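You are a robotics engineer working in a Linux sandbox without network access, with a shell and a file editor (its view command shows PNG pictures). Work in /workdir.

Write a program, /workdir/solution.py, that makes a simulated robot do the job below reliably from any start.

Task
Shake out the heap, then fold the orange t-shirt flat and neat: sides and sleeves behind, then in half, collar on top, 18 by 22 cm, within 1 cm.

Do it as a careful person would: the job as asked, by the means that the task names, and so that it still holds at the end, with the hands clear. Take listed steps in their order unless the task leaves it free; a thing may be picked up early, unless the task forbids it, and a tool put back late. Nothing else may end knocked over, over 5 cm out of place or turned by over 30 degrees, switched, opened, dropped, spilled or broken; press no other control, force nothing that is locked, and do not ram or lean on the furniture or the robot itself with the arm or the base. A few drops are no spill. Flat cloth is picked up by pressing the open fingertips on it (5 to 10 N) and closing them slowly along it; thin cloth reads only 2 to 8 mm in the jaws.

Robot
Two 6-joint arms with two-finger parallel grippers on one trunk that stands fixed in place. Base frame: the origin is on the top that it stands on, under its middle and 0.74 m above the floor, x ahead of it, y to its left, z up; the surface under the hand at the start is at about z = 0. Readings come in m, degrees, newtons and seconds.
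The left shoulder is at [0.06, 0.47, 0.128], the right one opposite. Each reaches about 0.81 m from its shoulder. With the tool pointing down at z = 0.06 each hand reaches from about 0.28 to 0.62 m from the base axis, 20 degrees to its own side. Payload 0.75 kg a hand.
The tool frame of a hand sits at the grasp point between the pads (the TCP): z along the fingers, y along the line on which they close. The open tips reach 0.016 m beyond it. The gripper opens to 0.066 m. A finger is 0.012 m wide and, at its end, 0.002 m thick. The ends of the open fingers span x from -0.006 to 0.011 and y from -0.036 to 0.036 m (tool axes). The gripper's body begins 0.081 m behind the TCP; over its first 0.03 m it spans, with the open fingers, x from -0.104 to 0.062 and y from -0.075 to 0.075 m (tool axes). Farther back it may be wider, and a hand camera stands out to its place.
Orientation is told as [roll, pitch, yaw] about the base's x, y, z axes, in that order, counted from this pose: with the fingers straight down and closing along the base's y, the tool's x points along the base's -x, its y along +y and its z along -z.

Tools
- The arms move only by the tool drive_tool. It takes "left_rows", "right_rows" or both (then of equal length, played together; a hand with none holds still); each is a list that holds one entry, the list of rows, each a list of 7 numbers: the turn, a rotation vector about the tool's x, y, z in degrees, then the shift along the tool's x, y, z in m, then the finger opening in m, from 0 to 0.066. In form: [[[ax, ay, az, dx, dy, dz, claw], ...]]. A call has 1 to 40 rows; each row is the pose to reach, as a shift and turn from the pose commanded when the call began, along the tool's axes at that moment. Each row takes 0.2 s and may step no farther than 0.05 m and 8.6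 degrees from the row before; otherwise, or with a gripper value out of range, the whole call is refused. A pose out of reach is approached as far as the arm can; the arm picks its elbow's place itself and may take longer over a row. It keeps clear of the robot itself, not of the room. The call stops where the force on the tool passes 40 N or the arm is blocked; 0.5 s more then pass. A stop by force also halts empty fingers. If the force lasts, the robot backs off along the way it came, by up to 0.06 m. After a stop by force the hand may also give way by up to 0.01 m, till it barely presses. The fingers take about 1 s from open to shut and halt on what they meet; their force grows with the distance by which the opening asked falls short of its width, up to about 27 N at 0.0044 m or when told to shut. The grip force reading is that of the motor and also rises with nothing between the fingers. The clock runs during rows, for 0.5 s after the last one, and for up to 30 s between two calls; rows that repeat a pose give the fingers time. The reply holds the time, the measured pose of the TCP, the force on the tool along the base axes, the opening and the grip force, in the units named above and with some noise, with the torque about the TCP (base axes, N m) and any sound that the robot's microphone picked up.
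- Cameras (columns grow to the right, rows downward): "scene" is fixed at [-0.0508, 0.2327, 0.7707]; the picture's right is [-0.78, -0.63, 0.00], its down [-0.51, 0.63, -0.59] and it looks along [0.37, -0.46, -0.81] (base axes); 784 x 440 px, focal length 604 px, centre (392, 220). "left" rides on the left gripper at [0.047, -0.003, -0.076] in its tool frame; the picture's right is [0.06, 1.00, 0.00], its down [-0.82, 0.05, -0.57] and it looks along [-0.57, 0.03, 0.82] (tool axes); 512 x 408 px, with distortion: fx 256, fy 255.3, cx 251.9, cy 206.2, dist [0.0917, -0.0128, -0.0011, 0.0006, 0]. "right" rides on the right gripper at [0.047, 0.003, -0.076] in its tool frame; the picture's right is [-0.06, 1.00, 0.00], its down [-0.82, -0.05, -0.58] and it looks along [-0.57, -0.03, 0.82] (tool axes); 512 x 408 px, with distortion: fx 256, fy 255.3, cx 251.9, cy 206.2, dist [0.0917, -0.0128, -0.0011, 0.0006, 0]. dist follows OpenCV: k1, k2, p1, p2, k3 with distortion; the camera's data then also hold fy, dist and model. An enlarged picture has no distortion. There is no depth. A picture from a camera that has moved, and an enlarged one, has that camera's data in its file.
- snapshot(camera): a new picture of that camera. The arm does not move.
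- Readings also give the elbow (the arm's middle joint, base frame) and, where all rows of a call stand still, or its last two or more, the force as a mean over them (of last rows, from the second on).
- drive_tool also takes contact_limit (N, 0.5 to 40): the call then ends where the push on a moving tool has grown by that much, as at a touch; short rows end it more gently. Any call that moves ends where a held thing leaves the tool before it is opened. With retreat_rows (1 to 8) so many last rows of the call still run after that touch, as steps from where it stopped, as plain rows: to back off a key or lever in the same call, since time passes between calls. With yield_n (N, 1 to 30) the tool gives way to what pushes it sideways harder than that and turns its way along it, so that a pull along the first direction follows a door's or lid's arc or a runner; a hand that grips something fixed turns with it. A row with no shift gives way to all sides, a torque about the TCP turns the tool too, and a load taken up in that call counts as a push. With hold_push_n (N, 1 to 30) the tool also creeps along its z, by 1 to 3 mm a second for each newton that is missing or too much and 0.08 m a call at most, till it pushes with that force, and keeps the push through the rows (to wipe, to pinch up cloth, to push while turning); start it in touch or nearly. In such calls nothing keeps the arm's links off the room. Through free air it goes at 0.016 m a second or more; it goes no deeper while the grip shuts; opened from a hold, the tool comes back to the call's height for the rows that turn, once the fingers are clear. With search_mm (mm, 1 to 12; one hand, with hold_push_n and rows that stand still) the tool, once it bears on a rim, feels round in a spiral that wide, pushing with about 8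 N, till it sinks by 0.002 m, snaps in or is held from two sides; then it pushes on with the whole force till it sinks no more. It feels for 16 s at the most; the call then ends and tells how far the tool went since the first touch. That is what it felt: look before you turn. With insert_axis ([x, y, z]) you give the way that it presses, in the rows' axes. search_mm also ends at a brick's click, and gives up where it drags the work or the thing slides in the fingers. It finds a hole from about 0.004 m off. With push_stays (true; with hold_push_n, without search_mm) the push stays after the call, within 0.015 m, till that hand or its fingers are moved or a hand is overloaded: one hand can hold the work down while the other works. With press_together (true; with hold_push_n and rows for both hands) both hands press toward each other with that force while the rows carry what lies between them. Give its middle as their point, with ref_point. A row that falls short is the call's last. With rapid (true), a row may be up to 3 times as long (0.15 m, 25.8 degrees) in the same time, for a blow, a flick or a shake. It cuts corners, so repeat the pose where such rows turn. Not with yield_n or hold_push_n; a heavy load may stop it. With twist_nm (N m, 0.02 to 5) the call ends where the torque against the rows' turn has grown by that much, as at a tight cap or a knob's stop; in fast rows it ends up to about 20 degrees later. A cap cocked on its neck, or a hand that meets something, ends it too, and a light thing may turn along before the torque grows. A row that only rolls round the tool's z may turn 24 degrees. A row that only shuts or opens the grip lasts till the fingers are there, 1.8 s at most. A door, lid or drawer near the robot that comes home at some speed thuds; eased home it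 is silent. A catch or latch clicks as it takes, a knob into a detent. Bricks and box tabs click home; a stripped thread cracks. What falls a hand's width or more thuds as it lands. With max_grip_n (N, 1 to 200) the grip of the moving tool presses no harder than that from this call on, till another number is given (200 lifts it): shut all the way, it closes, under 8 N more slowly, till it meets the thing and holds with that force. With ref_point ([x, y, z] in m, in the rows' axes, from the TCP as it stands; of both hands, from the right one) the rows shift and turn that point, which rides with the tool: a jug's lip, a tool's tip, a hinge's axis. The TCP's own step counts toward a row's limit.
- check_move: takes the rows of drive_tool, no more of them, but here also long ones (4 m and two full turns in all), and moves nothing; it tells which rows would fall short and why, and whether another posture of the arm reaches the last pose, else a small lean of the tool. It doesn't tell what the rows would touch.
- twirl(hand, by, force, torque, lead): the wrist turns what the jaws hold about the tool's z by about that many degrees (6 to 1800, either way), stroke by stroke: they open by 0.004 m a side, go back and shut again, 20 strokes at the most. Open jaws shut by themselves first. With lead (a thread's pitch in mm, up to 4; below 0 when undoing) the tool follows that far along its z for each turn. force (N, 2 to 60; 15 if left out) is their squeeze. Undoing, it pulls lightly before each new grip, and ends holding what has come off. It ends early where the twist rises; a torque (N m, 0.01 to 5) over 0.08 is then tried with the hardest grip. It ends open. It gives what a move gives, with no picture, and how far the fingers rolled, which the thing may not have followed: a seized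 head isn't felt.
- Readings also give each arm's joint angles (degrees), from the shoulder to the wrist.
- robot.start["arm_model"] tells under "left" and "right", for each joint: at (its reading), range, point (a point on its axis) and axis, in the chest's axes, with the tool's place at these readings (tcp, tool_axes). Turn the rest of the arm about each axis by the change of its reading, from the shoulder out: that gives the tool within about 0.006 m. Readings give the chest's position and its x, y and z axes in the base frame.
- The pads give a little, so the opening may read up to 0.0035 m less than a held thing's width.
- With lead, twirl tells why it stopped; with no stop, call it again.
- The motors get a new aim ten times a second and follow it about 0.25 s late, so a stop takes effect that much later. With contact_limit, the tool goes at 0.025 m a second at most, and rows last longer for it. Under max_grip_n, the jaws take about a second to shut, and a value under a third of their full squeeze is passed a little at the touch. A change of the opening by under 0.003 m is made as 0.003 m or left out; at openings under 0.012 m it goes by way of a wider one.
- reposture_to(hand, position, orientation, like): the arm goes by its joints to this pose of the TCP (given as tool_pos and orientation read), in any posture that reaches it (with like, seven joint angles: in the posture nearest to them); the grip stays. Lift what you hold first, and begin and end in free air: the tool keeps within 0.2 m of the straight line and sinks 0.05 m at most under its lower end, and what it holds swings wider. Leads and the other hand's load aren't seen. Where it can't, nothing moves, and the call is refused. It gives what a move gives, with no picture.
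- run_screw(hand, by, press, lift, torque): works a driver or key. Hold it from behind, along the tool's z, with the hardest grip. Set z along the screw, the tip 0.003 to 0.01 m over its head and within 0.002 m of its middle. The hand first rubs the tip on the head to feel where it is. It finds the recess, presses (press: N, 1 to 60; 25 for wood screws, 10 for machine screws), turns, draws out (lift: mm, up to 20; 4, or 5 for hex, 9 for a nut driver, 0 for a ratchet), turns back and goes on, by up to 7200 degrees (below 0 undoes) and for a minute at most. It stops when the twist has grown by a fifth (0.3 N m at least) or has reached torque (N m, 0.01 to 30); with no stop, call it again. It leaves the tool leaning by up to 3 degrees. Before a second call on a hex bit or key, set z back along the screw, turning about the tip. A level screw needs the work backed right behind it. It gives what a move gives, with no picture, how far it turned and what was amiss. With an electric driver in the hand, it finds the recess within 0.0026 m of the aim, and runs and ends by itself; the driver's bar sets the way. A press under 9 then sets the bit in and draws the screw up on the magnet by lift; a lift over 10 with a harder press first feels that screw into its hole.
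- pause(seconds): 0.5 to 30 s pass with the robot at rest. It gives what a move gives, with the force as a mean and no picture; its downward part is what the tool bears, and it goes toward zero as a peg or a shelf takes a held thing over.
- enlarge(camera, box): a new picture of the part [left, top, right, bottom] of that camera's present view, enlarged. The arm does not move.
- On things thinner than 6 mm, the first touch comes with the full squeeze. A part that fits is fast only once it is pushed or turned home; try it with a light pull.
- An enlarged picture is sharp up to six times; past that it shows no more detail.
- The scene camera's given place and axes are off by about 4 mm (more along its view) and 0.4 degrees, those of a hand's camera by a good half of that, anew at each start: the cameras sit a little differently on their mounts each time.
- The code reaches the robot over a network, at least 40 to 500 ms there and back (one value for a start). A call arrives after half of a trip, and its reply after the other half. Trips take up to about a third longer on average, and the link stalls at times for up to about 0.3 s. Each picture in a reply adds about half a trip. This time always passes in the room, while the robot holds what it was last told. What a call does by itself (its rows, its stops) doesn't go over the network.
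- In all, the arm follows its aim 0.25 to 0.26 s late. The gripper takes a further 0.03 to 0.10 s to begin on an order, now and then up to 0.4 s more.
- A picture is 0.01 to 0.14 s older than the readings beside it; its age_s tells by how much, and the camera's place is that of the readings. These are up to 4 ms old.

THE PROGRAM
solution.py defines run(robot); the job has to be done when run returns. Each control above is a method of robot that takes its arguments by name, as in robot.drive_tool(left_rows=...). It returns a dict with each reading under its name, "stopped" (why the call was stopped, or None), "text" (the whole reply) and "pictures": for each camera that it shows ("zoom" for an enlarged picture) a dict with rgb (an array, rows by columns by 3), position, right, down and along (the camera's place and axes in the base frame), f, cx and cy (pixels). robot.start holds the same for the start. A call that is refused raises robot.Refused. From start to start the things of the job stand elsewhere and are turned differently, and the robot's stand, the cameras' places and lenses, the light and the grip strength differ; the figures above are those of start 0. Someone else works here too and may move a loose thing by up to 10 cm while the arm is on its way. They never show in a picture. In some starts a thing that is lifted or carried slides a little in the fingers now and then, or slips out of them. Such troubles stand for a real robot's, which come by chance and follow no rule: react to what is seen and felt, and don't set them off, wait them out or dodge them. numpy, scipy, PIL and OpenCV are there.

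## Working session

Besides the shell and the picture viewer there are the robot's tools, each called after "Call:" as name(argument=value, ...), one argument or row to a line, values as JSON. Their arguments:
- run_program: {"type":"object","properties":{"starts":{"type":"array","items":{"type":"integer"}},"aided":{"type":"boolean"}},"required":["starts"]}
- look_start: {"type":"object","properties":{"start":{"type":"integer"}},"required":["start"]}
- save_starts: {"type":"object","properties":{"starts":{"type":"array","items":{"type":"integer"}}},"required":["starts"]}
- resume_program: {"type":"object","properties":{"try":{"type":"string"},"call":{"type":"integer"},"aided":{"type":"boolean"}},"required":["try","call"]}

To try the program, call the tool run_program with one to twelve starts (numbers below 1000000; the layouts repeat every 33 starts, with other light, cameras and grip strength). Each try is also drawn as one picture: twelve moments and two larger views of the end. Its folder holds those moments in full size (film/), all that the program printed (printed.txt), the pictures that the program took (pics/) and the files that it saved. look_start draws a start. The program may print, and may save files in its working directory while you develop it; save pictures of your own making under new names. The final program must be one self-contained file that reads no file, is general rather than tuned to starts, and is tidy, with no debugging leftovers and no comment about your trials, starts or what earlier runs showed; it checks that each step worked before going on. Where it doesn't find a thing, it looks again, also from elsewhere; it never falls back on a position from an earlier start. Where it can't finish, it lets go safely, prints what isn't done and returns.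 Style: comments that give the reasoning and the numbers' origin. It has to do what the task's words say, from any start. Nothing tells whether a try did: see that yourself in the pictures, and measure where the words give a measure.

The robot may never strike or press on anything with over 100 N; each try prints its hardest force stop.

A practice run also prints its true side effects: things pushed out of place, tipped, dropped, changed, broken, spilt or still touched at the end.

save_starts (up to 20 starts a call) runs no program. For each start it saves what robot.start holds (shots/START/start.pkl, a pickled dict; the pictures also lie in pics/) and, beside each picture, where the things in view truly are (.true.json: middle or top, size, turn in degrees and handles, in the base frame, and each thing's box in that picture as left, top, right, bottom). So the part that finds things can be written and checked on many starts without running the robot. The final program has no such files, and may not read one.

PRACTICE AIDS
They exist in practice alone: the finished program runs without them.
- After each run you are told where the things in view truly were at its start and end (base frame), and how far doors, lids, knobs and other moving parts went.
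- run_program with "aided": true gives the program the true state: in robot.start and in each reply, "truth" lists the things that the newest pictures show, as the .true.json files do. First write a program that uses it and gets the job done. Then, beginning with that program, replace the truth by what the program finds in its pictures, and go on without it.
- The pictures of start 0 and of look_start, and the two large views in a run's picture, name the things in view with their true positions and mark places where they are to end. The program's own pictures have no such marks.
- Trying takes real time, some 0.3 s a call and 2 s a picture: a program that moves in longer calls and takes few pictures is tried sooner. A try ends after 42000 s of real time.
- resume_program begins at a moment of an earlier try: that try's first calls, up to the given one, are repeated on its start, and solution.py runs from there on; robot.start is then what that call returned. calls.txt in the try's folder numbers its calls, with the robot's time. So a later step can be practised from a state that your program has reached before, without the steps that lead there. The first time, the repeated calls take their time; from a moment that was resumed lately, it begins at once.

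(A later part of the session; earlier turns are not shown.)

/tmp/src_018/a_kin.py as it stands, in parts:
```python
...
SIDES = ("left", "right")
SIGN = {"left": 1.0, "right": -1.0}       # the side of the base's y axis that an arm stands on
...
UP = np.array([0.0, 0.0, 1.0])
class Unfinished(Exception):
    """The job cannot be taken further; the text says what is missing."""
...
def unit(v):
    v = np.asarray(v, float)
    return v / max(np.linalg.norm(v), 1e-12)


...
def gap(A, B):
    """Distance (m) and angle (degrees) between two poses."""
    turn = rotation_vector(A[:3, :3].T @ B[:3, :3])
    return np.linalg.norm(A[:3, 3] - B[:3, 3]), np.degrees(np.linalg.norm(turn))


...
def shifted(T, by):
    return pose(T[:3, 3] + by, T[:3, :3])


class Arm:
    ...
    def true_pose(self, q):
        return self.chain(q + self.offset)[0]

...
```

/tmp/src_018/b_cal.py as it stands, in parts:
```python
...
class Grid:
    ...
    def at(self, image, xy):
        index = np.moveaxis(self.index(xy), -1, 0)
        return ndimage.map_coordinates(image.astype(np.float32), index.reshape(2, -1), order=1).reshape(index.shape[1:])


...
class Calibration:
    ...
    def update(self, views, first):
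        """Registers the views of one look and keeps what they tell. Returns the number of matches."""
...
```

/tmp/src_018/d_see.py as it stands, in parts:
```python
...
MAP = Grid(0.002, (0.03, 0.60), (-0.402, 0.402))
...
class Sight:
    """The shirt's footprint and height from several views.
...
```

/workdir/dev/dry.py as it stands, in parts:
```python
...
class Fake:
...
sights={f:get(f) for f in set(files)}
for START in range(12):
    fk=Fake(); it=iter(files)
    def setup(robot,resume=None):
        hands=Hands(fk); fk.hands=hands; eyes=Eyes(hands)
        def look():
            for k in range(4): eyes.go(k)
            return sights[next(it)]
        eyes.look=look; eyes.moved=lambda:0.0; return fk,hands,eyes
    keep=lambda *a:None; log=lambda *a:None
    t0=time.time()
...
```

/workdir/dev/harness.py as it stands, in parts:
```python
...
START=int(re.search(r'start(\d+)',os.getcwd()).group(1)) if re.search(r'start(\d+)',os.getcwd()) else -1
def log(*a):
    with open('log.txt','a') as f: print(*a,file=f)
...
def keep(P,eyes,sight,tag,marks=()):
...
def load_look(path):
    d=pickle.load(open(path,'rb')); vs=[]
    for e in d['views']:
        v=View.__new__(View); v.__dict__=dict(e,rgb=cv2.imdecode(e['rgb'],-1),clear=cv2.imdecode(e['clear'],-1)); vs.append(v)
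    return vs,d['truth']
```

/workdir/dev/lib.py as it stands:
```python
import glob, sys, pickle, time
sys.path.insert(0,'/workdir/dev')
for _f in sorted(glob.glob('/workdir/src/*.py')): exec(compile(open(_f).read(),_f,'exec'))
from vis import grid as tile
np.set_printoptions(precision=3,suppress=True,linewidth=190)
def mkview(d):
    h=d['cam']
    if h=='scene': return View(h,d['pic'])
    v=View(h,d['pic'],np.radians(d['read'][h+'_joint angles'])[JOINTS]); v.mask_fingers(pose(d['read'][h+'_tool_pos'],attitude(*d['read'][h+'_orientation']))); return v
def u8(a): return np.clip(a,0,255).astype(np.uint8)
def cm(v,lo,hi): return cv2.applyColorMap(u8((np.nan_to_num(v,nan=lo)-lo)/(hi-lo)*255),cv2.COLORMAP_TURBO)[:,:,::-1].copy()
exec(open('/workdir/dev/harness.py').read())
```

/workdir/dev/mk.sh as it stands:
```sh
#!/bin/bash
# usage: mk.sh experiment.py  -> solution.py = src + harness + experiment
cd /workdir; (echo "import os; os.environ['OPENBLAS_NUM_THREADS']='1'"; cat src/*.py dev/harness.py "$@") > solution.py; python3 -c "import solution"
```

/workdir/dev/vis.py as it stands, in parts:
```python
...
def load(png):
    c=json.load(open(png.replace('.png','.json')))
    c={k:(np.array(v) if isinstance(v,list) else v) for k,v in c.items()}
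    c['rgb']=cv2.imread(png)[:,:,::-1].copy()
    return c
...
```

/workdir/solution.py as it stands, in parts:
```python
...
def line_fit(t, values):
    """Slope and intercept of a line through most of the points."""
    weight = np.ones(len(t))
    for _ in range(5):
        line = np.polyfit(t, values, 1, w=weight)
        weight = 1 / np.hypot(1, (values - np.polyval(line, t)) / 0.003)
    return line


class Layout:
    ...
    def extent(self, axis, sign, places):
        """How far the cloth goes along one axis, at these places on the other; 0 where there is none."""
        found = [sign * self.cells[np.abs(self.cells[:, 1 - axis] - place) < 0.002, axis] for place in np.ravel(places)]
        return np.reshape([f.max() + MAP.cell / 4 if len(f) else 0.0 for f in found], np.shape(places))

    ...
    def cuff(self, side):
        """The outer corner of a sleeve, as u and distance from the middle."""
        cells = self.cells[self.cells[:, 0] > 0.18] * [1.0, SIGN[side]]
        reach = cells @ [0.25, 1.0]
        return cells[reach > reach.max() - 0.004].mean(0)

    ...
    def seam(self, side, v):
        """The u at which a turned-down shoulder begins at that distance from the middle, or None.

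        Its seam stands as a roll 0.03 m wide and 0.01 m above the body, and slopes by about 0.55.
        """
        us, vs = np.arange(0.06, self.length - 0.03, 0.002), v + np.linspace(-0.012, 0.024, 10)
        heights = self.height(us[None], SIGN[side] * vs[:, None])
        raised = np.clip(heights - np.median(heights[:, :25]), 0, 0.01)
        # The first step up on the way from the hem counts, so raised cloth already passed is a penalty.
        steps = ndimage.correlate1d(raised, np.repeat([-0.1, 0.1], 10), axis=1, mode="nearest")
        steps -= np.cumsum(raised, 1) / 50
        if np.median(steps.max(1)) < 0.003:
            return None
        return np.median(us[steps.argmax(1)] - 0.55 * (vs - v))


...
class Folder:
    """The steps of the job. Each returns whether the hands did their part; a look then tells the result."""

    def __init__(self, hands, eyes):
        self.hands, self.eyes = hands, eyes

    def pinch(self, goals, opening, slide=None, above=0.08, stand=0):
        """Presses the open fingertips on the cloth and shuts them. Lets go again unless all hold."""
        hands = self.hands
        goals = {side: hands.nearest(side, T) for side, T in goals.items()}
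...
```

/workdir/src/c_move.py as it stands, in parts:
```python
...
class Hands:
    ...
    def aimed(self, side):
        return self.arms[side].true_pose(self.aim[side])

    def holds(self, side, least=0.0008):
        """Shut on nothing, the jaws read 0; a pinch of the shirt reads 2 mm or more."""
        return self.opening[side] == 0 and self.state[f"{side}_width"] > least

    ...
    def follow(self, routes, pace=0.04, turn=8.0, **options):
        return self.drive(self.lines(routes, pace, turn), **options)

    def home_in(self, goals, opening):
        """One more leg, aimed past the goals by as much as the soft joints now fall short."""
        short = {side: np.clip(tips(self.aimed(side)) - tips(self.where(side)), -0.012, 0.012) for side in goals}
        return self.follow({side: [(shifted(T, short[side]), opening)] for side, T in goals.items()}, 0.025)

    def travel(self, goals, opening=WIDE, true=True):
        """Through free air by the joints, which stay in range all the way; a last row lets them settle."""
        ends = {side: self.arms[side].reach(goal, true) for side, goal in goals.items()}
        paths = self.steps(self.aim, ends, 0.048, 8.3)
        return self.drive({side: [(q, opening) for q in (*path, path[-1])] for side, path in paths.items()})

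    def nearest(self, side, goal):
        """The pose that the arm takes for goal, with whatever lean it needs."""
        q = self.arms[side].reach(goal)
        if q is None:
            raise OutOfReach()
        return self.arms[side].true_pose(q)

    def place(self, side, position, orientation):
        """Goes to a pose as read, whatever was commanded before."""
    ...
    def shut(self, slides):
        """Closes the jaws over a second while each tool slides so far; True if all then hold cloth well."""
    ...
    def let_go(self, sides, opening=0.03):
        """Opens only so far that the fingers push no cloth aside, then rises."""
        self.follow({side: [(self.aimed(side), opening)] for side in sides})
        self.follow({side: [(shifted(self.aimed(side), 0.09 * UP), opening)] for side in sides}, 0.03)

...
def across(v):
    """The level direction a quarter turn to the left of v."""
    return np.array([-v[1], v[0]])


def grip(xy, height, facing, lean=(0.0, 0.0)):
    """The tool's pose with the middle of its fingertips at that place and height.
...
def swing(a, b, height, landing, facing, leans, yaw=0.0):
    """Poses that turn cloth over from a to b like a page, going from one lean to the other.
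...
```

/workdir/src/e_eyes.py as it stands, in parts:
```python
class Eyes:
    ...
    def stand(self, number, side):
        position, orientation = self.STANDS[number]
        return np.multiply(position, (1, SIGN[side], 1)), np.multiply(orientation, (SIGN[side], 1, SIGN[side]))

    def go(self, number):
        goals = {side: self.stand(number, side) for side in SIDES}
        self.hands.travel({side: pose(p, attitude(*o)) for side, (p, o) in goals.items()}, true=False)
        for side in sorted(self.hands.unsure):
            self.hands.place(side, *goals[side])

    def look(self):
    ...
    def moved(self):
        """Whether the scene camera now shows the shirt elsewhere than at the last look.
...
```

View /tmp/m.png

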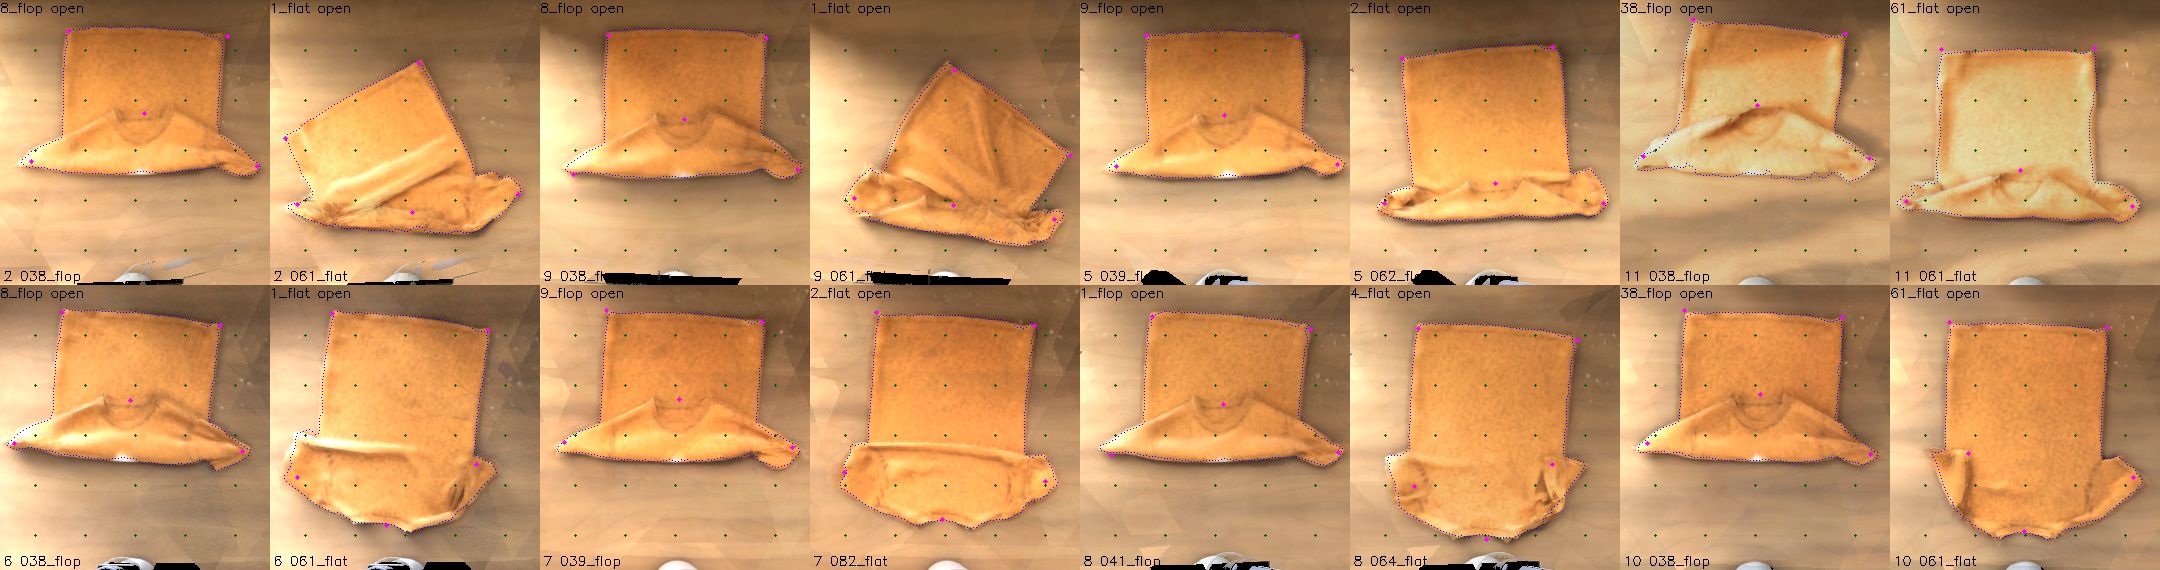

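```bash
cd /workdir && cat > src/f_shape.py <<'E'


# ---------------------------------------------------------------- the shirt's shape

def outline(mask):
    rim = max(cv2.findContours(mask.astype(np.uint8), cv2.RETR_EXTERNAL, cv2.CHAIN_APPROX_NONE)[0], key=len)
    return MAP.place(rim[:, 0, ::-1])


def far_ends(sight, toward=None):
    """For each hand a spot just inside an end of the outline, and the way outward.

    The ends are the two farthest apart, or else those farthest along toward and its mirror image.
    """
    rim, cells = outline(sight.mask), MAP.xy[sight.mask]
    if toward is None:
        apart = np.linalg.norm(rim[:, None] - rim[None], axis=2)
        ends = sorted(rim[list(np.unravel_index(apart.argmax(), apart.shape))], key=lambda end: -end[1])
    else:
        ends = [rim[np.argmax(rim @ np.multiply(toward, (1, SIGN[side])))] for side in SIDES]
    found = {}
    for side, end in zip(SIDES, ends):
        outward = SIGN[side] * unit(ends[0] - ends[1])
        tip = ((end - cells) @ outward < 0.03) & (np.linalg.norm(cells - end, axis=1) < 0.05)
        found[side] = cells[tip].mean(0), outward
    return found


def line_fit(t, values):
    """Slope and intercept of a line through most of the points."""
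    weight = np.ones(len(t))
    for _ in range(5):
        line = np.polyfit(t, values, 1, w=weight)
        weight = 1 / np.hypot(1, (values - np.polyval(line, t)) / 0.003)
    return line


class Layout:
    """Coordinates on a shirt whose hem lies away from the robot, folded or not.

    u runs from the hem toward the collar, v from midway between the sides to the robot's left.
    The sides' edges below the sleeves give the direction. `crooked` is how far those edges and
    the hem are from three sides of a rectangle.
    """

    def __init__(self, sight):
        self.sight, self.points = sight, MAP.xy[sight.mask]
        rim = outline(sight.mask)
        left, right = (rim[np.argmax(rim @ [1.0, 0.5 * SIGN[side]])] for side in SIDES)
        self.set_axes((left + right) / 2, across(unit(left - right + [0.0, 1e-6])))
        us, shares = np.arange(0.03, 0.18, 0.004), np.linspace(-0.8, 0.8, 15)
        for _ in range(3):
            lines = np.array([line_fit(us, SIGN[side] * self.edge(side, us)) for side in SIDES])
            self.half = np.polyval(lines[0] - lines[1], us.mean()) / 2
            slope, middle = lines.mean(0)
            hem = np.median(self.hem(middle + shares * self.half))
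            self.set_axes(self.xy(hem, middle), unit(self.u + slope * self.v))
        self.length = self.cells[:, 0].max()
        errors = [self.edge(side, us) - self.half for side in SIDES] + [self.hem(shares * self.half)]
        self.crooked = max(np.percentile(np.abs(error), 85) for error in errors)

    def set_axes(self, origin, u):
        self.origin, self.u, self.v = origin, u, -across(u)
        self.cells = self.uv(self.points)

    def uv(self, xy):
        return (xy - self.origin) @ np.array([self.u, self.v]).T

    def xy(self, u, v):
        return self.origin + np.multiply.outer(u, self.u) + np.multiply.outer(v, self.v)

    def extent(self, axis, sign, places):
        """How far the cloth goes along one axis, at these places on the other; 0 where there is none."""
        found = [sign * self.cells[np.abs(self.cells[:, 1 - axis] - place) < 0.002, axis] for place in np.ravel(places)]
        return np.reshape([f.max() + MAP.cell / 4 if len(f) else 0.0 for f in found], np.shape(places))

    def edge(self, side, u):
        return self.extent(1, SIGN[side], u)

    def top(self, v):
        return self.extent(0, 1, v)

    def hem(self, v):
        return -self.extent(0, -1, v)

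    def overhang(self, side):
        """How far anything sticks out beyond the line of that side."""
        return (SIGN[side] * self.cells[:, 1]).max() - self.half

    def cuff(self, side):
        """The outer corner of a sleeve, as u and distance from the middle."""
        cells = self.cells[self.cells[:, 0] > 0.18] * [1.0, SIGN[side]]
        reach = cells @ [0.25, 1.0]
        return cells[reach > reach.max() - 0.004].mean(0)

    def seam(self, side, v):
        """The u at which a turned-down shoulder begins at that distance from the middle, or None.

        Its seam stands as a roll 0.03 m wide and 0.01 m above the body, and slopes by about 0.55.
        """
        us, vs = np.arange(0.06, self.length - 0.03, 0.002), v + np.linspace(-0.012, 0.024, 10)
        heights = MAP.at(self.sight.height, self.xy(*np.broadcast_arrays(us[None], SIGN[side] * vs[:, None])))
        raised = np.clip(heights - np.median(heights[:, :25]), 0, 0.01)
        # The first step up on the way from the hem counts, so raised cloth already passed is a penalty.
        steps = ndimage.correlate1d(raised, np.repeat([-0.1, 0.1], 10), axis=1, mode="nearest")
        steps -= np.cumsum(raised, 1) / 50
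        if np.median(steps.max(1)) < 0.003:
            return None
        return np.median(us[steps.argmax(1)] - 0.55 * (vs - v))
E
cat > src/g_work.py <<'E'


# ---------------------------------------------------------------- the work

V = {}
WIDTH, LENGTH, TOLERANCE = 0.18, 0.22, 0.01         # the packet that the task asks for
HEM_X = 0.53                              # with the hem here, both hands reach all that they have to
PRESS = -0.0045                           # aimed this far into the table, the soft joints press with 5 to 10 N


def opposite(side):
    return SIDES[side == "left"]


class Folder:
    """The steps of the job. Each returns whether the hands did their part; a look then tells the result."""

    def __init__(self, hands, eyes):
        self.hands, self.eyes = hands, eyes
        self.deeper = 0.0                       # how much lower to pinch, after pinches that came up empty

    def pinch(self, goals, opening, slides=None, above=0.08, stand=0, stages=(0.0,)):
        """Sets the open fingertips on the cloth and shuts them. Lets go again unless all hold."""
        hands = self.hands
        goals = {side: hands.nearest(side, T) for side, T in goals.items()}
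        # A leaning finger touches with its corner, 0.008 m from its middle.
        goals = {side: shifted(T, (0.008 * abs(T[2, 0]) - self.deeper) * UP) for side, T in goals.items()}

        def over(height):
            return {side: shifted(T, height * UP) for side, T in goals.items()}

        self.eyes.go(stand)
        # One arm travels at a time, as their ways may cross.
        down = (all(hands.travel({side: T}, opening) for side, T in over(above).items())
                and hands.follow({side: [(T, opening)] for side, T in over(0.028).items()}, 0.025)
                and all(hands.home_in(over(height), opening) for height in stages))
        if down and not self.eyes.moved() and hands.shut(slides or dict.fromkeys(goals, (0.0, 0.0))):
            return True
        hands.let_go(list(goals), opening)
        return False

    def carry(self, goals, paths, opening, slides=None, **options):
        """Pinches, takes the cloth along these poses and lets go. If a hand loses it, all go back."""
        hands, count = self.hands, len(next(iter(paths.values())))
        paths = {side: [hands.nearest(side, T) for T in path] for side, path in paths.items()}
        if not self.pinch(goals, opening, slides, **options):
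            return False
        starts = {side: shifted(hands.aimed(side), 0.02 * UP) for side in paths}
        for first, last in ((0, 2), (2, 4), (4, count - 1)):
            arrived = hands.follow({side: [(T, 0.0) for T in path[first:last]] for side, path in paths.items()}, 0.028)
            if not (arrived and all(hands.holds(side) for side in paths)):
                back = last - 1 if arrived else first
                hands.follow({side: [(T, 0.0) for T in path[:back][::-1] + [starts[side]]]
                              for side, path in paths.items()}, 0.028)
                hands.let_go(list(paths))
                return False
        hands.home_in({side: path[-1] for side, path in paths.items()}, 0.0)
        hands.let_go(list(paths))
        return True

    def shake_out(self, ends):
        """Lifts the shirt by two ends, shakes it, and draws it over the table toward the robot."""
        hands = self.hands

        def held(x, half, z, inward, forward=0.0):
            return {side: (grip((x, SIGN[side] * half), z, (0, -SIGN[side]), (forward, -SIGN[side] * inward)), 0.0)
                    for side in SIDES}

        def along(stops, *pace, **options):
            arrived = hands.follow({side: [stop[side] for stop in stops] for side in SIDES}, *pace, **options)
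            return arrived and all(hands.holds(side) for side in SIDES)

        if not self.pinch({side: grip(xy, PRESS, -out, -15 * out) for side, (xy, out) in ends.items()}, 0.045, above=0.13):
            return False
        raised = {side: (shifted(hands.aimed(side), 0.10 * UP), 0.0) for side in SIDES}
        shakes = [held(x, 0.23, z, 50) for x, z in [(0.38, 0.41), (0.28, 0.46)] * 2 + [(0.34, 0.44)]]
        done = (along([raised, held(0.30, 0.17, 0.30, 30), held(0.32, 0.23, 0.45, 50)], 0.045)
                and along(shakes, 0.125, 25, rapid=True)
                and along([held(0.55, 0.235, 0.36, 35, 20), held(0.54, 0.235, 0.29, 30, 10), held(0.46, 0.235, 0.19, 20),
                           held(0.28, 0.235, 0.025, 15)], 0.035))
        if not done:
            along([held(0.30, 0.235, 0.03, 15)], 0.035)
        hands.let_go(SIDES, 0.045)
        return done

    def open_collar(self, shirt, seams):
        """Turns back the shoulders, which have fallen onto the body, by pinching just above the body."""
        goals, paths = {}, {}
        for side, u in seams.items():
            k, inward = SIGN[side], -SIGN[side] * shirt.v
            a, b = shirt.xy(u + 0.022, k * 0.105), shirt.xy(0.395, k * 0.11)
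            goals[side] = grip(a, 0.0042, inward, 20 * inward - 5 * shirt.u)
            paths[side] = swing(a, b, V["arc"], 0.018, inward, [20 * inward] * 2)
        return self.carry(goals, paths, 0.046, stages=(0.006, 0.0))

    def draw(self, grips, targets, height):
        """Lifts cloth a little and draws it to the targets. A grip is a spot, facing, lean and slide."""
        goals, paths, slides = {}, {}, {}
        for side, (a, facing, lean, slides[side]) in grips.items():
            goals[side], a = grip(a, PRESS, facing, lean), a + slides[side]
            paths[side] = [grip(a + t * (targets[side] - a), 0.015 + share * (height - 0.015), facing, lean)
                           for t, share in ((0, 0.3), (0, 1), (0.2, 1), (0.45, 0.8), (0.75, 0.45), (0.9, 0.18), (1, 0))]
        return self.carry(goals, paths, 0.036, slides)

    def spread_sleeves(self, shirt):
        """Draws the cuffs apart, which takes out the pleat that is left between them."""
        grips, targets = {}, {}
        for side in SIDES:
            k, (u, v) = SIGN[side], shirt.cuff(side)
            grips[side] = shirt.xy(u - 0.012, k * (v - 0.012)), -shirt.u, np.zeros(2), -0.01 * k * shirt.v
            targets[side] = shirt.xy(V["cu"], k * min(v + 0.015, 0.228))
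        return self.draw(grips, targets, 0.06)

    @staticmethod
    def hem_grip(shirt, side):
        """At a corner of the hem the jaws close across the side, leaning so that the hand clears the wall."""
        k, edge = SIGN[side], shirt.edge(side, 0.025)
        spot = shirt.xy(shirt.hem(k * (edge - 0.015)) + 0.016, k * (edge - 0.005))
        return spot, -shirt.u, -22 * shirt.u, -0.012 * k * shirt.v

    @staticmethod
    def homeward(shirt, places, way):
        """Where places (u, v) belong with the hem at HEM_X, moved along way till none is pushed back."""
        targets = {side: np.array([HEM_X - u, v]) for side, (u, v) in places.items()}
        lack = max((shirt.xy(*places[side]) - targets[side]) @ way for side in SIDES) + 0.004
        return {side: target + max(lack, 0.0) * way for side, target in targets.items()}

    def pull_hem(self, shirt):
        grips = {side: self.hem_grip(shirt, side) for side in SIDES}
        places = {side: shirt.uv(spot + 0.7 * slide) for side, (spot, _, _, slide) in grips.items()}
        return self.draw(grips, self.homeward(shirt, places, -shirt.u), 0.03)

    def pull_shoulders(self, shirt):
        grips, places = {}, {}
        for side in SIDES:
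            k = SIGN[side]
            v = min(0.15, shirt.edge(side, 0.33) - 0.02)
            u, facing = shirt.top(k * v) - 0.008, unit(0.47 * shirt.u - k * shirt.v)
            grips[side] = shirt.xy(u, k * v), facing, 15 * facing, -0.008 * shirt.u
            places[side] = max(u - 0.008, 0.378), k * (v + 0.004)
        return self.draw(grips, self.homeward(shirt, places, shirt.u), 0.06)

    def fold_side(self, shirt, side):
        """Turns one side over with both hands: the near one at the hem, the far one at the cuff."""
        other, k, inward = opposite(side), SIGN[side], -SIGN[side] * shirt.v
        # The first crease lies half the packet's width from the middle, the second its width from the first.
        if shirt.half > 0.145:
            crease = np.array([0.0, 0.5 * WIDTH - 0.001])
        else:
            us = np.arange(0.02, 0.36, 0.004)
            crease = [0.0, WIDTH - 0.002] - line_fit(us, shirt.edge(other, us))

        spot, facing, lean, slide = self.hem_grip(shirt, side)
        u, v = shirt.uv(spot) * [1, k]
        b = shirt.xy(u, k * (2 * np.polyval(crease, u) - (v - 0.018) + V["hem_slack"]))
        goals, slides = {side: grip(spot, PRESS, facing, lean)}, {side: slide}
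        paths = {side: swing(spot + slide, b, V["hem_height"], 0.018, facing, [lean, lean])}

        angle = np.radians(V["alpha"])
        out, into = np.array([-np.cos(angle), np.sin(angle)]), np.array([-np.sin(angle), -np.cos(angle)])
        spot = shirt.cuff(side) - 0.016 * out + 0.006 * into
        u, v = spot + 0.012 * into
        line = np.polyval(crease, u) - 0.004
        a, b = shirt.xy(*spot * [1, k]), shirt.xy(u, k * (2 * line - v + V["cuff_slack"]))
        facing, slides[other] = shirt.xy(*out * [1, k]) - shirt.origin, 0.008 * (shirt.xy(*into * [1, k]) - shirt.origin)
        for lean in (25, 30, 35, 40, 45, 50):
            goals[other] = grip(a, PRESS, facing, lean * facing)
            q = self.hands.arms[other].reach(goals[other])
            if q is not None and gap(self.hands.arms[other].true_pose(q), goals[other])[1] < 1:
                break
        paths[other] = swing(a + slides[other], b, V["cuff_height"] * (v - line), 0.024, facing,
                             [lean * facing, -15 * inward], -k * V["yaw"])
        return self.carry(goals, paths, 0.036, slides, stand=1)

    def fold_half(self, strip):
        """Turns the collar's half over onto the hem's."""
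        goals, paths = {}, {}
        for side in SIDES:
            k, inward = SIGN[side], -SIGN[side] * strip.v
            v = np.clip(strip.edge(side, 0.37) - 0.016, 0.06, 0.08)
            u = strip.top(k * v) - 0.01
            a, b = strip.xy(u, k * v), strip.xy(2 * LENGTH + V["half_slack"] - u, k * v)
            goals[side] = grip(a, PRESS, inward, 28 * inward)
            paths[side] = swing(a, b, V["H"], 0.04, inward, [28 * inward] * 2)
        return self.carry(goals, paths, 0.04, dict.fromkeys(SIDES, -0.008 * strip.u))
E
cat > src/h_job.py <<'E'


# ---------------------------------------------------------------- the job

class Job:
    """Looks, does the step that the shirt's shape calls for, and looks again."""

    def __init__(self, hands, eyes):
        self.hands, self.eyes, self.folder = hands, eyes, Folder(hands, eyes)
        self.shakes = 0
        self.made = []                          # the steps made since the last shake

    def do(self):
        for _ in range(24):
            sight = self.eyes.look()
            step = self.choose(sight)
            if step is None:
                return
            try:
                worked = step[0](*step[1:])
            except OutOfReach:
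                step = self.toward_place(Layout(sight), strict=False)
                worked = step[0](*step[1:])
            self.folder.deeper = 0.0 if worked else min(self.folder.deeper + 0.0015, 0.0045)
            if worked and step[0] == self.folder.shake_out:
                self.shakes, self.made = self.shakes + 1, []
            elif worked:
                self.made.append(step[0])
        raise Unfinished("the shirt is not folded")

    def choose(self, sight):
        folder = self.folder
        if self.shakes == 0:
            return folder.shake_out, far_ends(sight)
        shirt = Layout(sight)
        if folder.fold_half in self.made:
            return None
        if shirt.crooked < 0.015:
            if 0.148 < shirt.half < 0.17:
                step = self.for_open(shirt)
                if step:
                    return step
            elif shirt.length > 0.37:
                out = [side for side in SIDES if shirt.overhang(side) > 0.035]
                if 0.105 < shirt.half < 0.14 and len(out) == 1:
                    return folder.fold_side, shirt, out[0]
                if shirt.half < 0.105 and not out:
                    return folder.fold_half, shirt
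        if self.shakes > 2:
            raise Unfinished("the shirt does not lie as it should")
        return folder.shake_out, far_ends(sight, (-0.7, 1.0))

    def for_open(self, shirt):
        folder = self.folder
        if shirt.length < 0.335:
            seams = {side: shirt.seam(side, 0.105) for side in SIDES}
            return None if None in seams.values() else (folder.open_collar, shirt, seams)
        if shirt.length < 0.37:
            return None
        if folder.spread_sleeves not in self.made:
            return folder.spread_sleeves, shirt
        if shirt.length < 0.42 and self.made.count(folder.pull_shoulders) < 2:
            return folder.pull_shoulders, shirt
        pulls = self.made.count(folder.pull_shoulders) + self.made.count(folder.pull_hem)
        return pulls < 5 and self.toward_place(shirt, strict=True) or (folder.fold_side, shirt, "left")

    def toward_place(self, shirt, strict):
        (x, y), sideways = shirt.origin, shirt.xy(0.32, 0.0)[1]
        if x < HEM_X - 0.02:
            return self.folder.pull_hem, shirt
        if x > HEM_X + 0.02 or abs(sideways) > 0.018:
            return self.folder.pull_shoulders, shirt
        if abs(y) > 0.035 or not strict:
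            return self.folder.pull_hem, shirt
        return None
E
cat > dev/x9.py <<'E'

def spy(obj,name,tag):
    f=getattr(obj,name)
    def g(*a,**k):
        r=f(*a,**k); log(tag,r,[obj.state[s+'_width'] for s in SIDES] if hasattr(obj,'state') else ''); return r
    setattr(obj,name,g)
def watch(P,hands,eyes,job):
    spy(hands,'shut','PINCH'); spy(eyes,'moved','MOVED'); spy(job.folder,'carry','CARRY')
    f=job.choose
    def choose(sight):
        step='fail'
        try:
            step=f(sight); return step
        finally:
            tag='fail' if step=='fail' else 'end' if step is None else step[0].__name__+(step[2][0] if len(step)>2 and isinstance(step[2],str) else '')
            keep(P,eyes,sight,tag)
            try:
                F=Layout(sight); us=np.arange(0.02,0.42,0.04)
                log('STEP',tag,f'half {F.half:.3f} len {F.length:.3f} crooked {F.crooked:.3f} at',F.origin,f'turn {np.degrees(np.arcsin(F.u[1])):.1f} over',*[round(F.overhang(s),3) for s in SIDES],'white',int(sight.white.sum()),'rect',np.array(sorted(cv2.minAreaRect(F.points.astype(np.float32))[1])))
                log('EDGES',*[(F.edge(s,us)*1000).round().astype(int) for s in SIDES],'top',(F.top(np.linspace(0.07,-0.07,5))*1000).round().astype(int),'hem',(F.hem(np.linspace(0.07,-0.07,5))*1000).round().astype(int))
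            except Exception: log(traceback.format_exc())
    job.choose=choose
def run(robot):
    P,hands,eyes=setup(robot); n=START%12; job=Job(hands,eyes); watch(P,hands,eyes,job)
    V.update(arc=(0.075,0.09)[n%2],cu=(0.315,0.33)[n//6],hem_slack=0.012,hem_height=(0.038,0.048)[n//2%2],cuff_slack=0.022,cuff_height=(0.55,0.75)[n%2],half_slack=0.016,H=(0.08,0.11)[n//6])
    V.update(zip(('alpha','yaw'),((50,60),(50,90),(65,60))[n//2%3]))
    log(V)
    for s in SIDES: hands.place(s,*eyes.stand(0,s))
    job.do()
E
cat > dev/cls.py <<'E'
import sys; sys.path.insert(0,'/workdir/dev')
from lib import *
for f in sys.argv[1:]:
    if not os.path.exists(f+'.sight'): pickle.dump(Sight(load_look(f)[0]).__dict__,open(f+'.sight','wb'))
    s=Sight.__new__(Sight); s.__dict__=pickle.load(open(f+'.sight','rb')); F=Layout(s)
    print(f[5:-4].replace('start','').replace('/look',' ').ljust(24),f'half {F.half:.3f} len {F.length:.3f} crooked {F.crooked:.3f}',*[round(F.overhang(k),3) for k in SIDES],int(s.white.sum()))
E
python3 dev/cls.py runs/018_start{1,3,4,2,9,10}/look*.pkl
```

```text
018_1 015_heap           half 0.074 len 0.231 crooked 0.031 0.011 0.007 0
018_1 038_flop           half 0.158 len 0.300 crooked 0.004 0.071 0.08 0
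018_1 061_flat           half 0.159 len 0.435 crooked 0.006 0.047 0.078 44
018_1 084_flat_C         half 0.160 len 0.399 crooked 0.005 0.074 0.082 98
018_1 107_flat_S         half 0.159 len 0.429 crooked 0.006 0.084 0.08 0
018_1 130_side_left      half 0.113 len 0.431 crooked 0.003 0.002 0.082 0
018_1 153_side_right     half 0.076 len 0.431 crooked 0.003 0.002 0.001 0
018_1 176_end            half 0.077 len 0.203 crooked 0.002 0.001 0.001 841
018_3 015_heap           half 0.075 len 0.234 crooked 0.038 0.009 0.004 0
018_3 038_flop           half 0.157 len 0.314 crooked 0.007 0.075 0.093 51
018_3 061_flat           half 0.158 len 0.428 crooked 0.007 0.074 0.084 0
018_3 084_flat_S         half 0.157 len 0.433 crooked 0.007 0.076 0.094 0
018_3 100_flat_W         half 0.157 len 0.420 crooked 0.003 0.079 0.092 0
018_3 123_side_left      half 0.118 len 0.422 crooked 0.008 0.002 0.098 0
018_3 146_side_right     half 0.083 len 0.421 crooked 0.007 0.002 0.011 0
018_3 169_end            half 0.089 len 0.223 crooked 0.004 0.003 0.003 656
018_4 015_heap           half 0.075 len 0.233 crooked 0.037 0.009 0.002 0
018_4 038_flop           half 0.158 len 0.301 crooked 0.004 0.069 0.081 31
018_4 061_flat           half 0.158 len 0.427 crooked 0.004 0.071 0.089 0
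018_4 084_flat_C         half 0.159 len 0.397 crooked 0.003 0.076 0.089 0
018_4 107_flat_S         half 0.158 len 0.433 crooked 0.004 0.078 0.093 0
018_4 130_side_left      half 0.110 len 0.433 crooked 0.002 0.003 0.086 0
018_4 153_side_right     half 0.083 len 0.438 crooked 0.003 0.006 0.006 0
018_4 176_end            half 0.086 len 0.209 crooked 0.003 0.005 0.003 770
018_2 015_heap           half 0.074 len 0.228 crooked 0.033 0.01 0.005 0
018_2 038_flop           half 0.156 len 0.298 crooked 0.004 0.076 0.09 26
018_2 061_flat           half 0.164 len 0.310 crooked 0.041 0.036 0.103 0
018_9 015_heap           half 0.078 len 0.216 crooked 0.031 0.01 0.021 0
018_9 038_flop           half 0.158 len 0.304 crooked 0.007 0.069 0.086 51
018_9 061_flat           half 0.157 len 0.339 crooked 0.051 0.039 0.057 0
018_10 015_heap          half 0.076 len 0.235 crooked 0.033 0.008 0.005 0
018_10 038_flop          half 0.158 len 0.299 crooked 0.006 0.076 0.086 42
018_10 061_flat          half 0.158 len 0.432 crooked 0.004 0.019 0.088 0
018_10 084_flat_S        half 0.161 len 0.420 crooked 0.005 0.024 0.09 0
018_10 107_flat_C        half 0.160 len 0.393 crooked 0.005 0.017 0.066 0
018_10 130_side_left     half 0.109 len 0.391 crooked 0.002 0.051 0.069 0
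018_10 147_side_right    half 0.109 len 0.391 crooked 0.002 0.051 0.067 0
018_10 170_side_right    half 0.079 len 0.379 crooked 0.005 0.051 0.003 0
018_10 188_end           half 0.079 len 0.387 crooked 0.005 0.051 0.002 0
018_10 205_end           half 0.079 len 0.388 crooked 0.004 0.051 0.003 0
018_10 222_end           half 0.079 len 0.388 crooked 0.004 0.051 0.003 0
```

```bash
cd /workdir && sed -i 's/keep=lambda \*a:None; log=lambda \*a:None/keep=lambda *a:None; log=lambda *a:print(*a) if START==0 and a[0]=="STEP" else None/; s/for START in range(12)/for START in (0,3,5)/' dev/dry.py && R=runs/018_start4; python3 dev/dry.py dev/x9.py $R/look*heap.pkl.sight $R/look*flop.pkl.sight $R/look*flat.pkl.sight $R/look*_C.pkl.sight $R/look*_S.pkl.sight $R/look*_S.pkl.sight $R/look*_S.pkl.sight $R/look*_S.pkl.sight $R/look*_S.pkl.sight $R/look*left.pkl.sight $R/look*right.pkl.sight $R/look*end.pkl.sight && bash dev/mk.sh dev/x9.py
```

```text
STEP shake_out half 0.075 len 0.233 crooked 0.037 at [ 0.372 -0.088] turn 48.4 over 0.009 0.002 white 0 rect [0.161 0.241]
STEP open_collar half 0.158 len 0.301 crooked 0.004 at [ 0.542 -0.023] turn 2.5 over 0.069 0.081 white 31 rect [0.296 0.466]
STEP spread_sleeves half 0.158 len 0.427 crooked 0.004 at [ 0.519 -0.011] turn 1.8 over 0.071 0.089 white 0 rect [0.427 0.476]
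STEP pull_shoulders half 0.159 len 0.397 crooked 0.003 at [ 0.497 -0.008] turn 2.5 over 0.076 0.089 white 0 rect [0.399 0.482]
STEP pull_hem half 0.158 len 0.433 crooked 0.004 at [ 0.484 -0.004] turn 2.8 over 0.078 0.093 white 0 rect [0.435 0.488]
STEP pull_hem half 0.158 len 0.433 crooked 0.004 at [ 0.484 -0.004] turn 2.8 over 0.078 0.093 white 0 rect [0.435 0.488]
STEP pull_hem half 0.158 len 0.433 crooked 0.004 at [ 0.484 -0.004] turn 2.8 over 0.078 0.093 white 0 rect [0.435 0.488]
STEP pull_hem half 0.158 len 0.433 crooked 0.004 at [ 0.484 -0.004] turn 2.8 over 0.078 0.093 white 0 rect [0.435 0.488]
STEP fold_sidel half 0.158 len 0.433 crooked 0.004 at [ 0.484 -0.004] turn 2.8 over 0.078 0.093 white 0 rect [0.435 0.488]
STEP fold_sider half 0.110 len 0.433 crooked 0.002 at [ 0.478 -0.047] turn 1.5 over 0.003 0.086 white 0 rect [0.308 0.435]
STEP fold_half half 0.083 len 0.438 crooked 0.003 at [ 0.481 -0.029] turn 4.2 over 0.006 0.006 white 0 rect [0.177 0.438]
STEP end half 0.086 len 0.209 crooked 0.003 at [ 0.473 -0.032] turn 5.2 over 0.005 0.003 white 770 rect [0.179 0.21 ]
0 ok 1102 4.6
3 ok 1113 4.3
5 ok 1101 4.7
```

```bash
cd /workdir && sed -i 's/for _ in range(24):/for _ in range(V["steps"]):/' src/h_job.py && sed -i 's/V.update(arc=/V.update(steps=14,arc=/' dev/x9.py && bash dev/mk.sh dev/x9.py && cat > dev/brief.sh <<'E'
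#!/bin/bash
r=$1; shift; for s in "$@"; do echo -n "== $s "; grep -E "^(PINCH|MOVED|CARRY|STEP|\{|SAY)" runs/${r}_start$s/log.txt | sed -e "s/'//g" | awk '/^MOVED/{if($2=="True")printf "MOVED "; next} /^PINCH/{if($2=="False")printf "EMPTY%s%s ",$3,$4; next} /^CARRY/{if($2=="False")printf "CF "; next} /^STEP/{gsub(/\[ */,"["); gsub(/ +\]/,"]"); printf "%s(%s %s %s,%s %s°) ",$2,$4,$6,$10,$11,$13; if($2=="end"||$2=="fail")printf "RECT %s %s",$(NF-1),$NF; next} {print}' | sed -e 's/0\.\([0-9]\)/.\1/g; s/shake_out/SH/g; s/open_collar/O/g; s/spread_sleeves/C/g; s/pull_shoulders/S/g; s/pull_hem/H/g; s/fold_side/F/g; s/fold_half/HALF/g'; echo; done
E
```

```text
(no output)
```

Call:
run_program(
  starts=[12,13,14,15,16,17,18,19,20,21,22,23],
  aided=true,
)

```text
start 12: the program ran to its end; ended at 413 s after 243 calls; force stops 0; side effects: none; picture: runs/019_start12/film.png
truly, at the start (base frame, m): orange t-shirt middle [0.194, -0.088, 0.032], its own corners (two of the hem, then the upper outer ends) [[0.115, -0.089, 0.001], [0.188, -0.084, 0.001], [0.24, -0.189, 0.001], [0.142, -0.009, 0.001]], the middle of its top edge [0.277, -0.114, 0.005], 21% lying open
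truly, at the end (base frame, m): orange t-shirt middle [0.416, -0.009, 0.015], its own corners (two of the hem, then the upper outer ends) [[0.519, 0.043, 0.013], [0.518, -0.066, 0.023], [0.425, -0.026, 0.009], [0.387, 0.017, 0.014]], the middle of its top edge [0.486, 0.014, 0.006], 27% lying open

start 13: the program ran to its end; ended at 446 s after 267 calls; force stops 0; side effects: none; picture: runs/019_start13/film.png
truly, at the start (base frame, m): orange t-shirt middle [0.33, 0.01, 0.032], its own corners (two of the hem, then the upper outer ends) [[0.256, 0.038, 0.001], [0.326, 0.016, 0.001], [0.336, -0.1, 0.001], [0.311, 0.103, 0.001]], the middle of its top edge [0.398, -0.044, 0.005], 21% lying open
truly, at the end (base frame, m): orange t-shirt middle [0.418, 0.007, 0.015], its own corners (two of the hem, then the upper outer ends) [[0.538, 0.061, 0.01], [0.544, -0.043, 0.023], [0.382, -0.017, 0.019], [0.394, 0.024, 0.011]], the middle of its top edge [0.494, -0.001, 0.011], 29% lying open

start 14: the program crashed; ended at 475 s after 340 calls; force stops 1, the hardest at 48 N; side effects: none; picture: runs/019_start14/film.png
truly, at the start (base frame, m): orange t-shirt middle [0.261, -0.063, 0.032], its own corners (two of the hem, then the upper outer ends) [[0.187, -0.035, 0.001], [0.257, -0.057, 0.001], [0.266, -0.173, 0.001], [0.243, 0.03, 0.001]], the middle of its top edge [0.329, -0.118, 0.005], 21% lying open
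truly, at the end (base frame, m): orange t-shirt middle [0.287, 0.004, 0.009], its own corners (two of the hem, then the upper outer ends) [[0.507, 0.049, 0.027], [0.505, -0.055, 0.018], [0.217, -0.013, 0.028], [0.21, 0.015, 0.014]], the middle of its top edge [0.102, 0.002, 0.005], 47% lying open
Traceback (most recent call last):
  File "solution.py", line 1215, in run
    job.do()
    ~~~~~~^^
  File "solution.py", line 1073, in do
    raise Unfinished("the shirt is not folded")
<run_path>.Unfinished: the shirt is not folded

start 15: the program ran to its end; ended at 354 s after 223 calls; force stops 0; side effects: none; picture: runs/019_start15/film.png
truly, at the start (base frame, m): orange t-shirt middle [0.194, 0.081, 0.032], its own corners (two of the hem, then the upper outer ends) [[0.123, 0.045, 0.001], [0.186, 0.081, 0.001], [0.279, 0.01, 0.001], [0.113, 0.129, 0.001]], the middle of its top edge [0.28, 0.094, 0.005], 21% lying open
truly, at the end (base frame, m): orange t-shirt middle [0.421, 0.003, 0.015], its own corners (two of the hem, then the upper outer ends) [[0.527, 0.05, 0.016], [0.532, -0.063, 0.017], [0.388, 0.008, 0.012], [0.406, 0.017, 0.017]], the middle of its top edge [0.505, -0.009, 0.006], 27% lying open

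start 16: the program ran to its end; ended at 300 s after 223 calls; force stops 0; side effects: none; picture: runs/019_start16/film.png
truly, at the start (base frame, m): orange t-shirt middle [0.253, 0.056, 0.032], its own corners (two of the hem, then the upper outer ends) [[0.174, 0.051, 0.001], [0.246, 0.06, 0.001], [0.304, -0.042, 0.001], [0.197, 0.132, 0.001]], the middle of its top edge [0.337, 0.035, 0.005], 21% lying open
truly, at the end (base frame, m): orange t-shirt middle [0.413, 0.001, 0.016], its own corners (two of the hem, then the upper outer ends) [[0.527, 0.039, 0.015], [0.523, -0.063, 0.03], [0.385, 0.002, 0.016], [0.406, 0.047, 0.009]], the middle of its top edge [0.494, -0.003, 0.013], 27% lying open

start 17: the program ran to its end; ended at 311 s after 223 calls; force stops 0; side effects: none; picture: runs/019_start17/film.png
truly, at the start (base frame, m): orange t-shirt middle [0.304, 0.056, 0.032], its own corners (two of the hem, then the upper outer ends) [[0.226, 0.04, 0.001], [0.296, 0.058, 0.001], [0.367, -0.035, 0.001], [0.238, 0.124, 0.001]], the middle of its top edge [0.39, 0.045, 0.005], 21% lying open
truly, at the end (base frame, m): orange t-shirt middle [0.412, -0.004, 0.014], its own corners (two of the hem, then the upper outer ends) [[0.522, 0.046, 0.014], [0.523, -0.059, 0.016], [0.385, -0.05, 0.014], [0.382, -0.013, 0.007]], the middle of its top edge [0.493, -0.003, 0.009], 29% lying open

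start 18: the program ran to its end; ended at 459 s after 271 calls; force stops 0; side effects: none; picture: runs/019_start18/film.png
truly, at the start (base frame, m): orange t-shirt middle [0.234, 0.025, 0.032], its own corners (two of the hem, then the upper outer ends) [[0.155, 0.035, 0.001], [0.228, 0.029, 0.001], [0.264, -0.082, 0.001], [0.194, 0.11, 0.001]], the middle of its top edge [0.312, -0.014, 0.005], 20% lying open
truly, at the end (base frame, m): orange t-shirt middle [0.402, -0.004, 0.016], its own corners (two of the hem, then the upper outer ends) [[0.518, 0.029, 0.016], [0.514, -0.059, 0.018], [0.344, -0.045, 0.009], [0.378, -0.003, 0.008]], the middle of its top edge [0.488, -0.02, 0.006], 28% lying open

start 19: the program ran to its end; ended at 370 s after 252 calls; force stops 0; side effects: none; picture: runs/019_start19/film.png
truly, at the start (base frame, m): orange t-shirt middle [0.334, 0.101, 0.032], its own corners (two of the hem, then the upper outer ends) [[0.256, 0.117, 0.001], [0.329, 0.106, 0.001], [0.357, -0.007, 0.001], [0.3, 0.19, 0.001]], the middle of its top edge [0.41, 0.058, 0.005], 21% lying open
truly, at the end (base frame, m): orange t-shirt middle [0.406, -0.01, 0.016], its own corners (two of the hem, then the upper outer ends) [[0.522, 0.033, 0.016], [0.524, -0.07, 0.02], [0.354, -0.035, 0.022], [0.397, -0.014, 0.014]], the middle of its top edge [0.485, -0.053, 0.011], 28% lying open

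start 20: the program ran to its end; ended at 428 s after 273 calls; force stops 0; side effects: none; picture: runs/019_start20/film.png
truly, at the start (base frame, m): orange t-shirt middle [0.257, 0.031, 0.032], its own corners (two of the hem, then the upper outer ends) [[0.179, 0.019, 0.001], [0.25, 0.034, 0.001], [0.316, -0.062, 0.001], [0.195, 0.103, 0.001]], the middle of its top edge [0.343, 0.017, 0.005], 21% lying open
truly, at the end (base frame, m): orange t-shirt middle [0.416, 0.001, 0.015], its own corners (two of the hem, then the upper outer ends) [[0.526, 0.03, 0.01], [0.524, -0.04, 0.013], [0.396, -0.004, 0.018], [0.391, 0.037, 0.016]], the middle of its top edge [0.501, -0.005, 0.006], 28% lying open

start 21: the program ran to its end; ended at 360 s after 243 calls; force stops 0; side effects: none; picture: runs/019_start21/film.png
truly, at the start (base frame, m): orange t-shirt middle [0.285, 0.051, 0.032], its own corners (two of the hem, then the upper outer ends) [[0.206, 0.057, 0.001], [0.279, 0.055, 0.001], [0.32, -0.054, 0.001], [0.242, 0.135, 0.001]], the middle of its top edge [0.365, 0.017, 0.005], 20% lying open
truly, at the end (base frame, m): orange t-shirt middle [0.432, 0.02, 0.015], its own corners (two of the hem, then the upper outer ends) [[0.539, 0.064, 0.016], [0.534, -0.02, 0.022], [0.408, 0.01, 0.006], [0.436, 0.006, 0.032]], the middle of its top edge [0.506, 0.007, 0.006], 27% lying open

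start 22: the program ran to its end; ended at 481 s after 269 calls; force stops 0; side effects: none; picture: runs/019_start22/film.png
truly, at the start (base frame, m): orange t-shirt middle [0.236, 0.07, 0.032], its own corners (two of the hem, then the upper outer ends) [[0.158, 0.055, 0.001], [0.229, 0.072, 0.001], [0.297, -0.022, 0.001], [0.172, 0.139, 0.001]], the middle of its top edge [0.322, 0.058, 0.005], 21% lying open
truly, at the end (base frame, m): orange t-shirt middle [0.433, -0.001, 0.015], its own corners (two of the hem, then the upper outer ends) [[0.543, 0.048, 0.015], [0.549, -0.034, 0.018], [0.398, -0.053, 0.01], [0.413, 0.003, 0.005]], the middle of its top edge [0.509, -0.005, 0.006], 27% lying open

start 23: the program ran to its end; ended at 380 s after 272 calls; force stops 0; side effects: none; picture: runs/019_start23/film.png
truly, at the start (base frame, m): orange t-shirt middle [0.333, 0.027, 0.032], its own corners (two of the hem, then the upper outer ends) [[0.256, 0.045, 0.001], [0.328, 0.032, 0.001], [0.354, -0.082, 0.001], [0.302, 0.116, 0.001]], the middle of its top edge [0.408, -0.018, 0.005], 21% lying open
truly, at the end (base frame, m): orange t-shirt middle [0.414, 0.002, 0.015], its own corners (two of the hem, then the upper outer ends) [[0.523, 0.064, 0.015], [0.525, -0.045, 0.02], [0.394, -0.034, 0.009], [0.372, 0.009, 0.007]], the middle of its top edge [0.497, 0.004, 0.006], 28% lying open
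```

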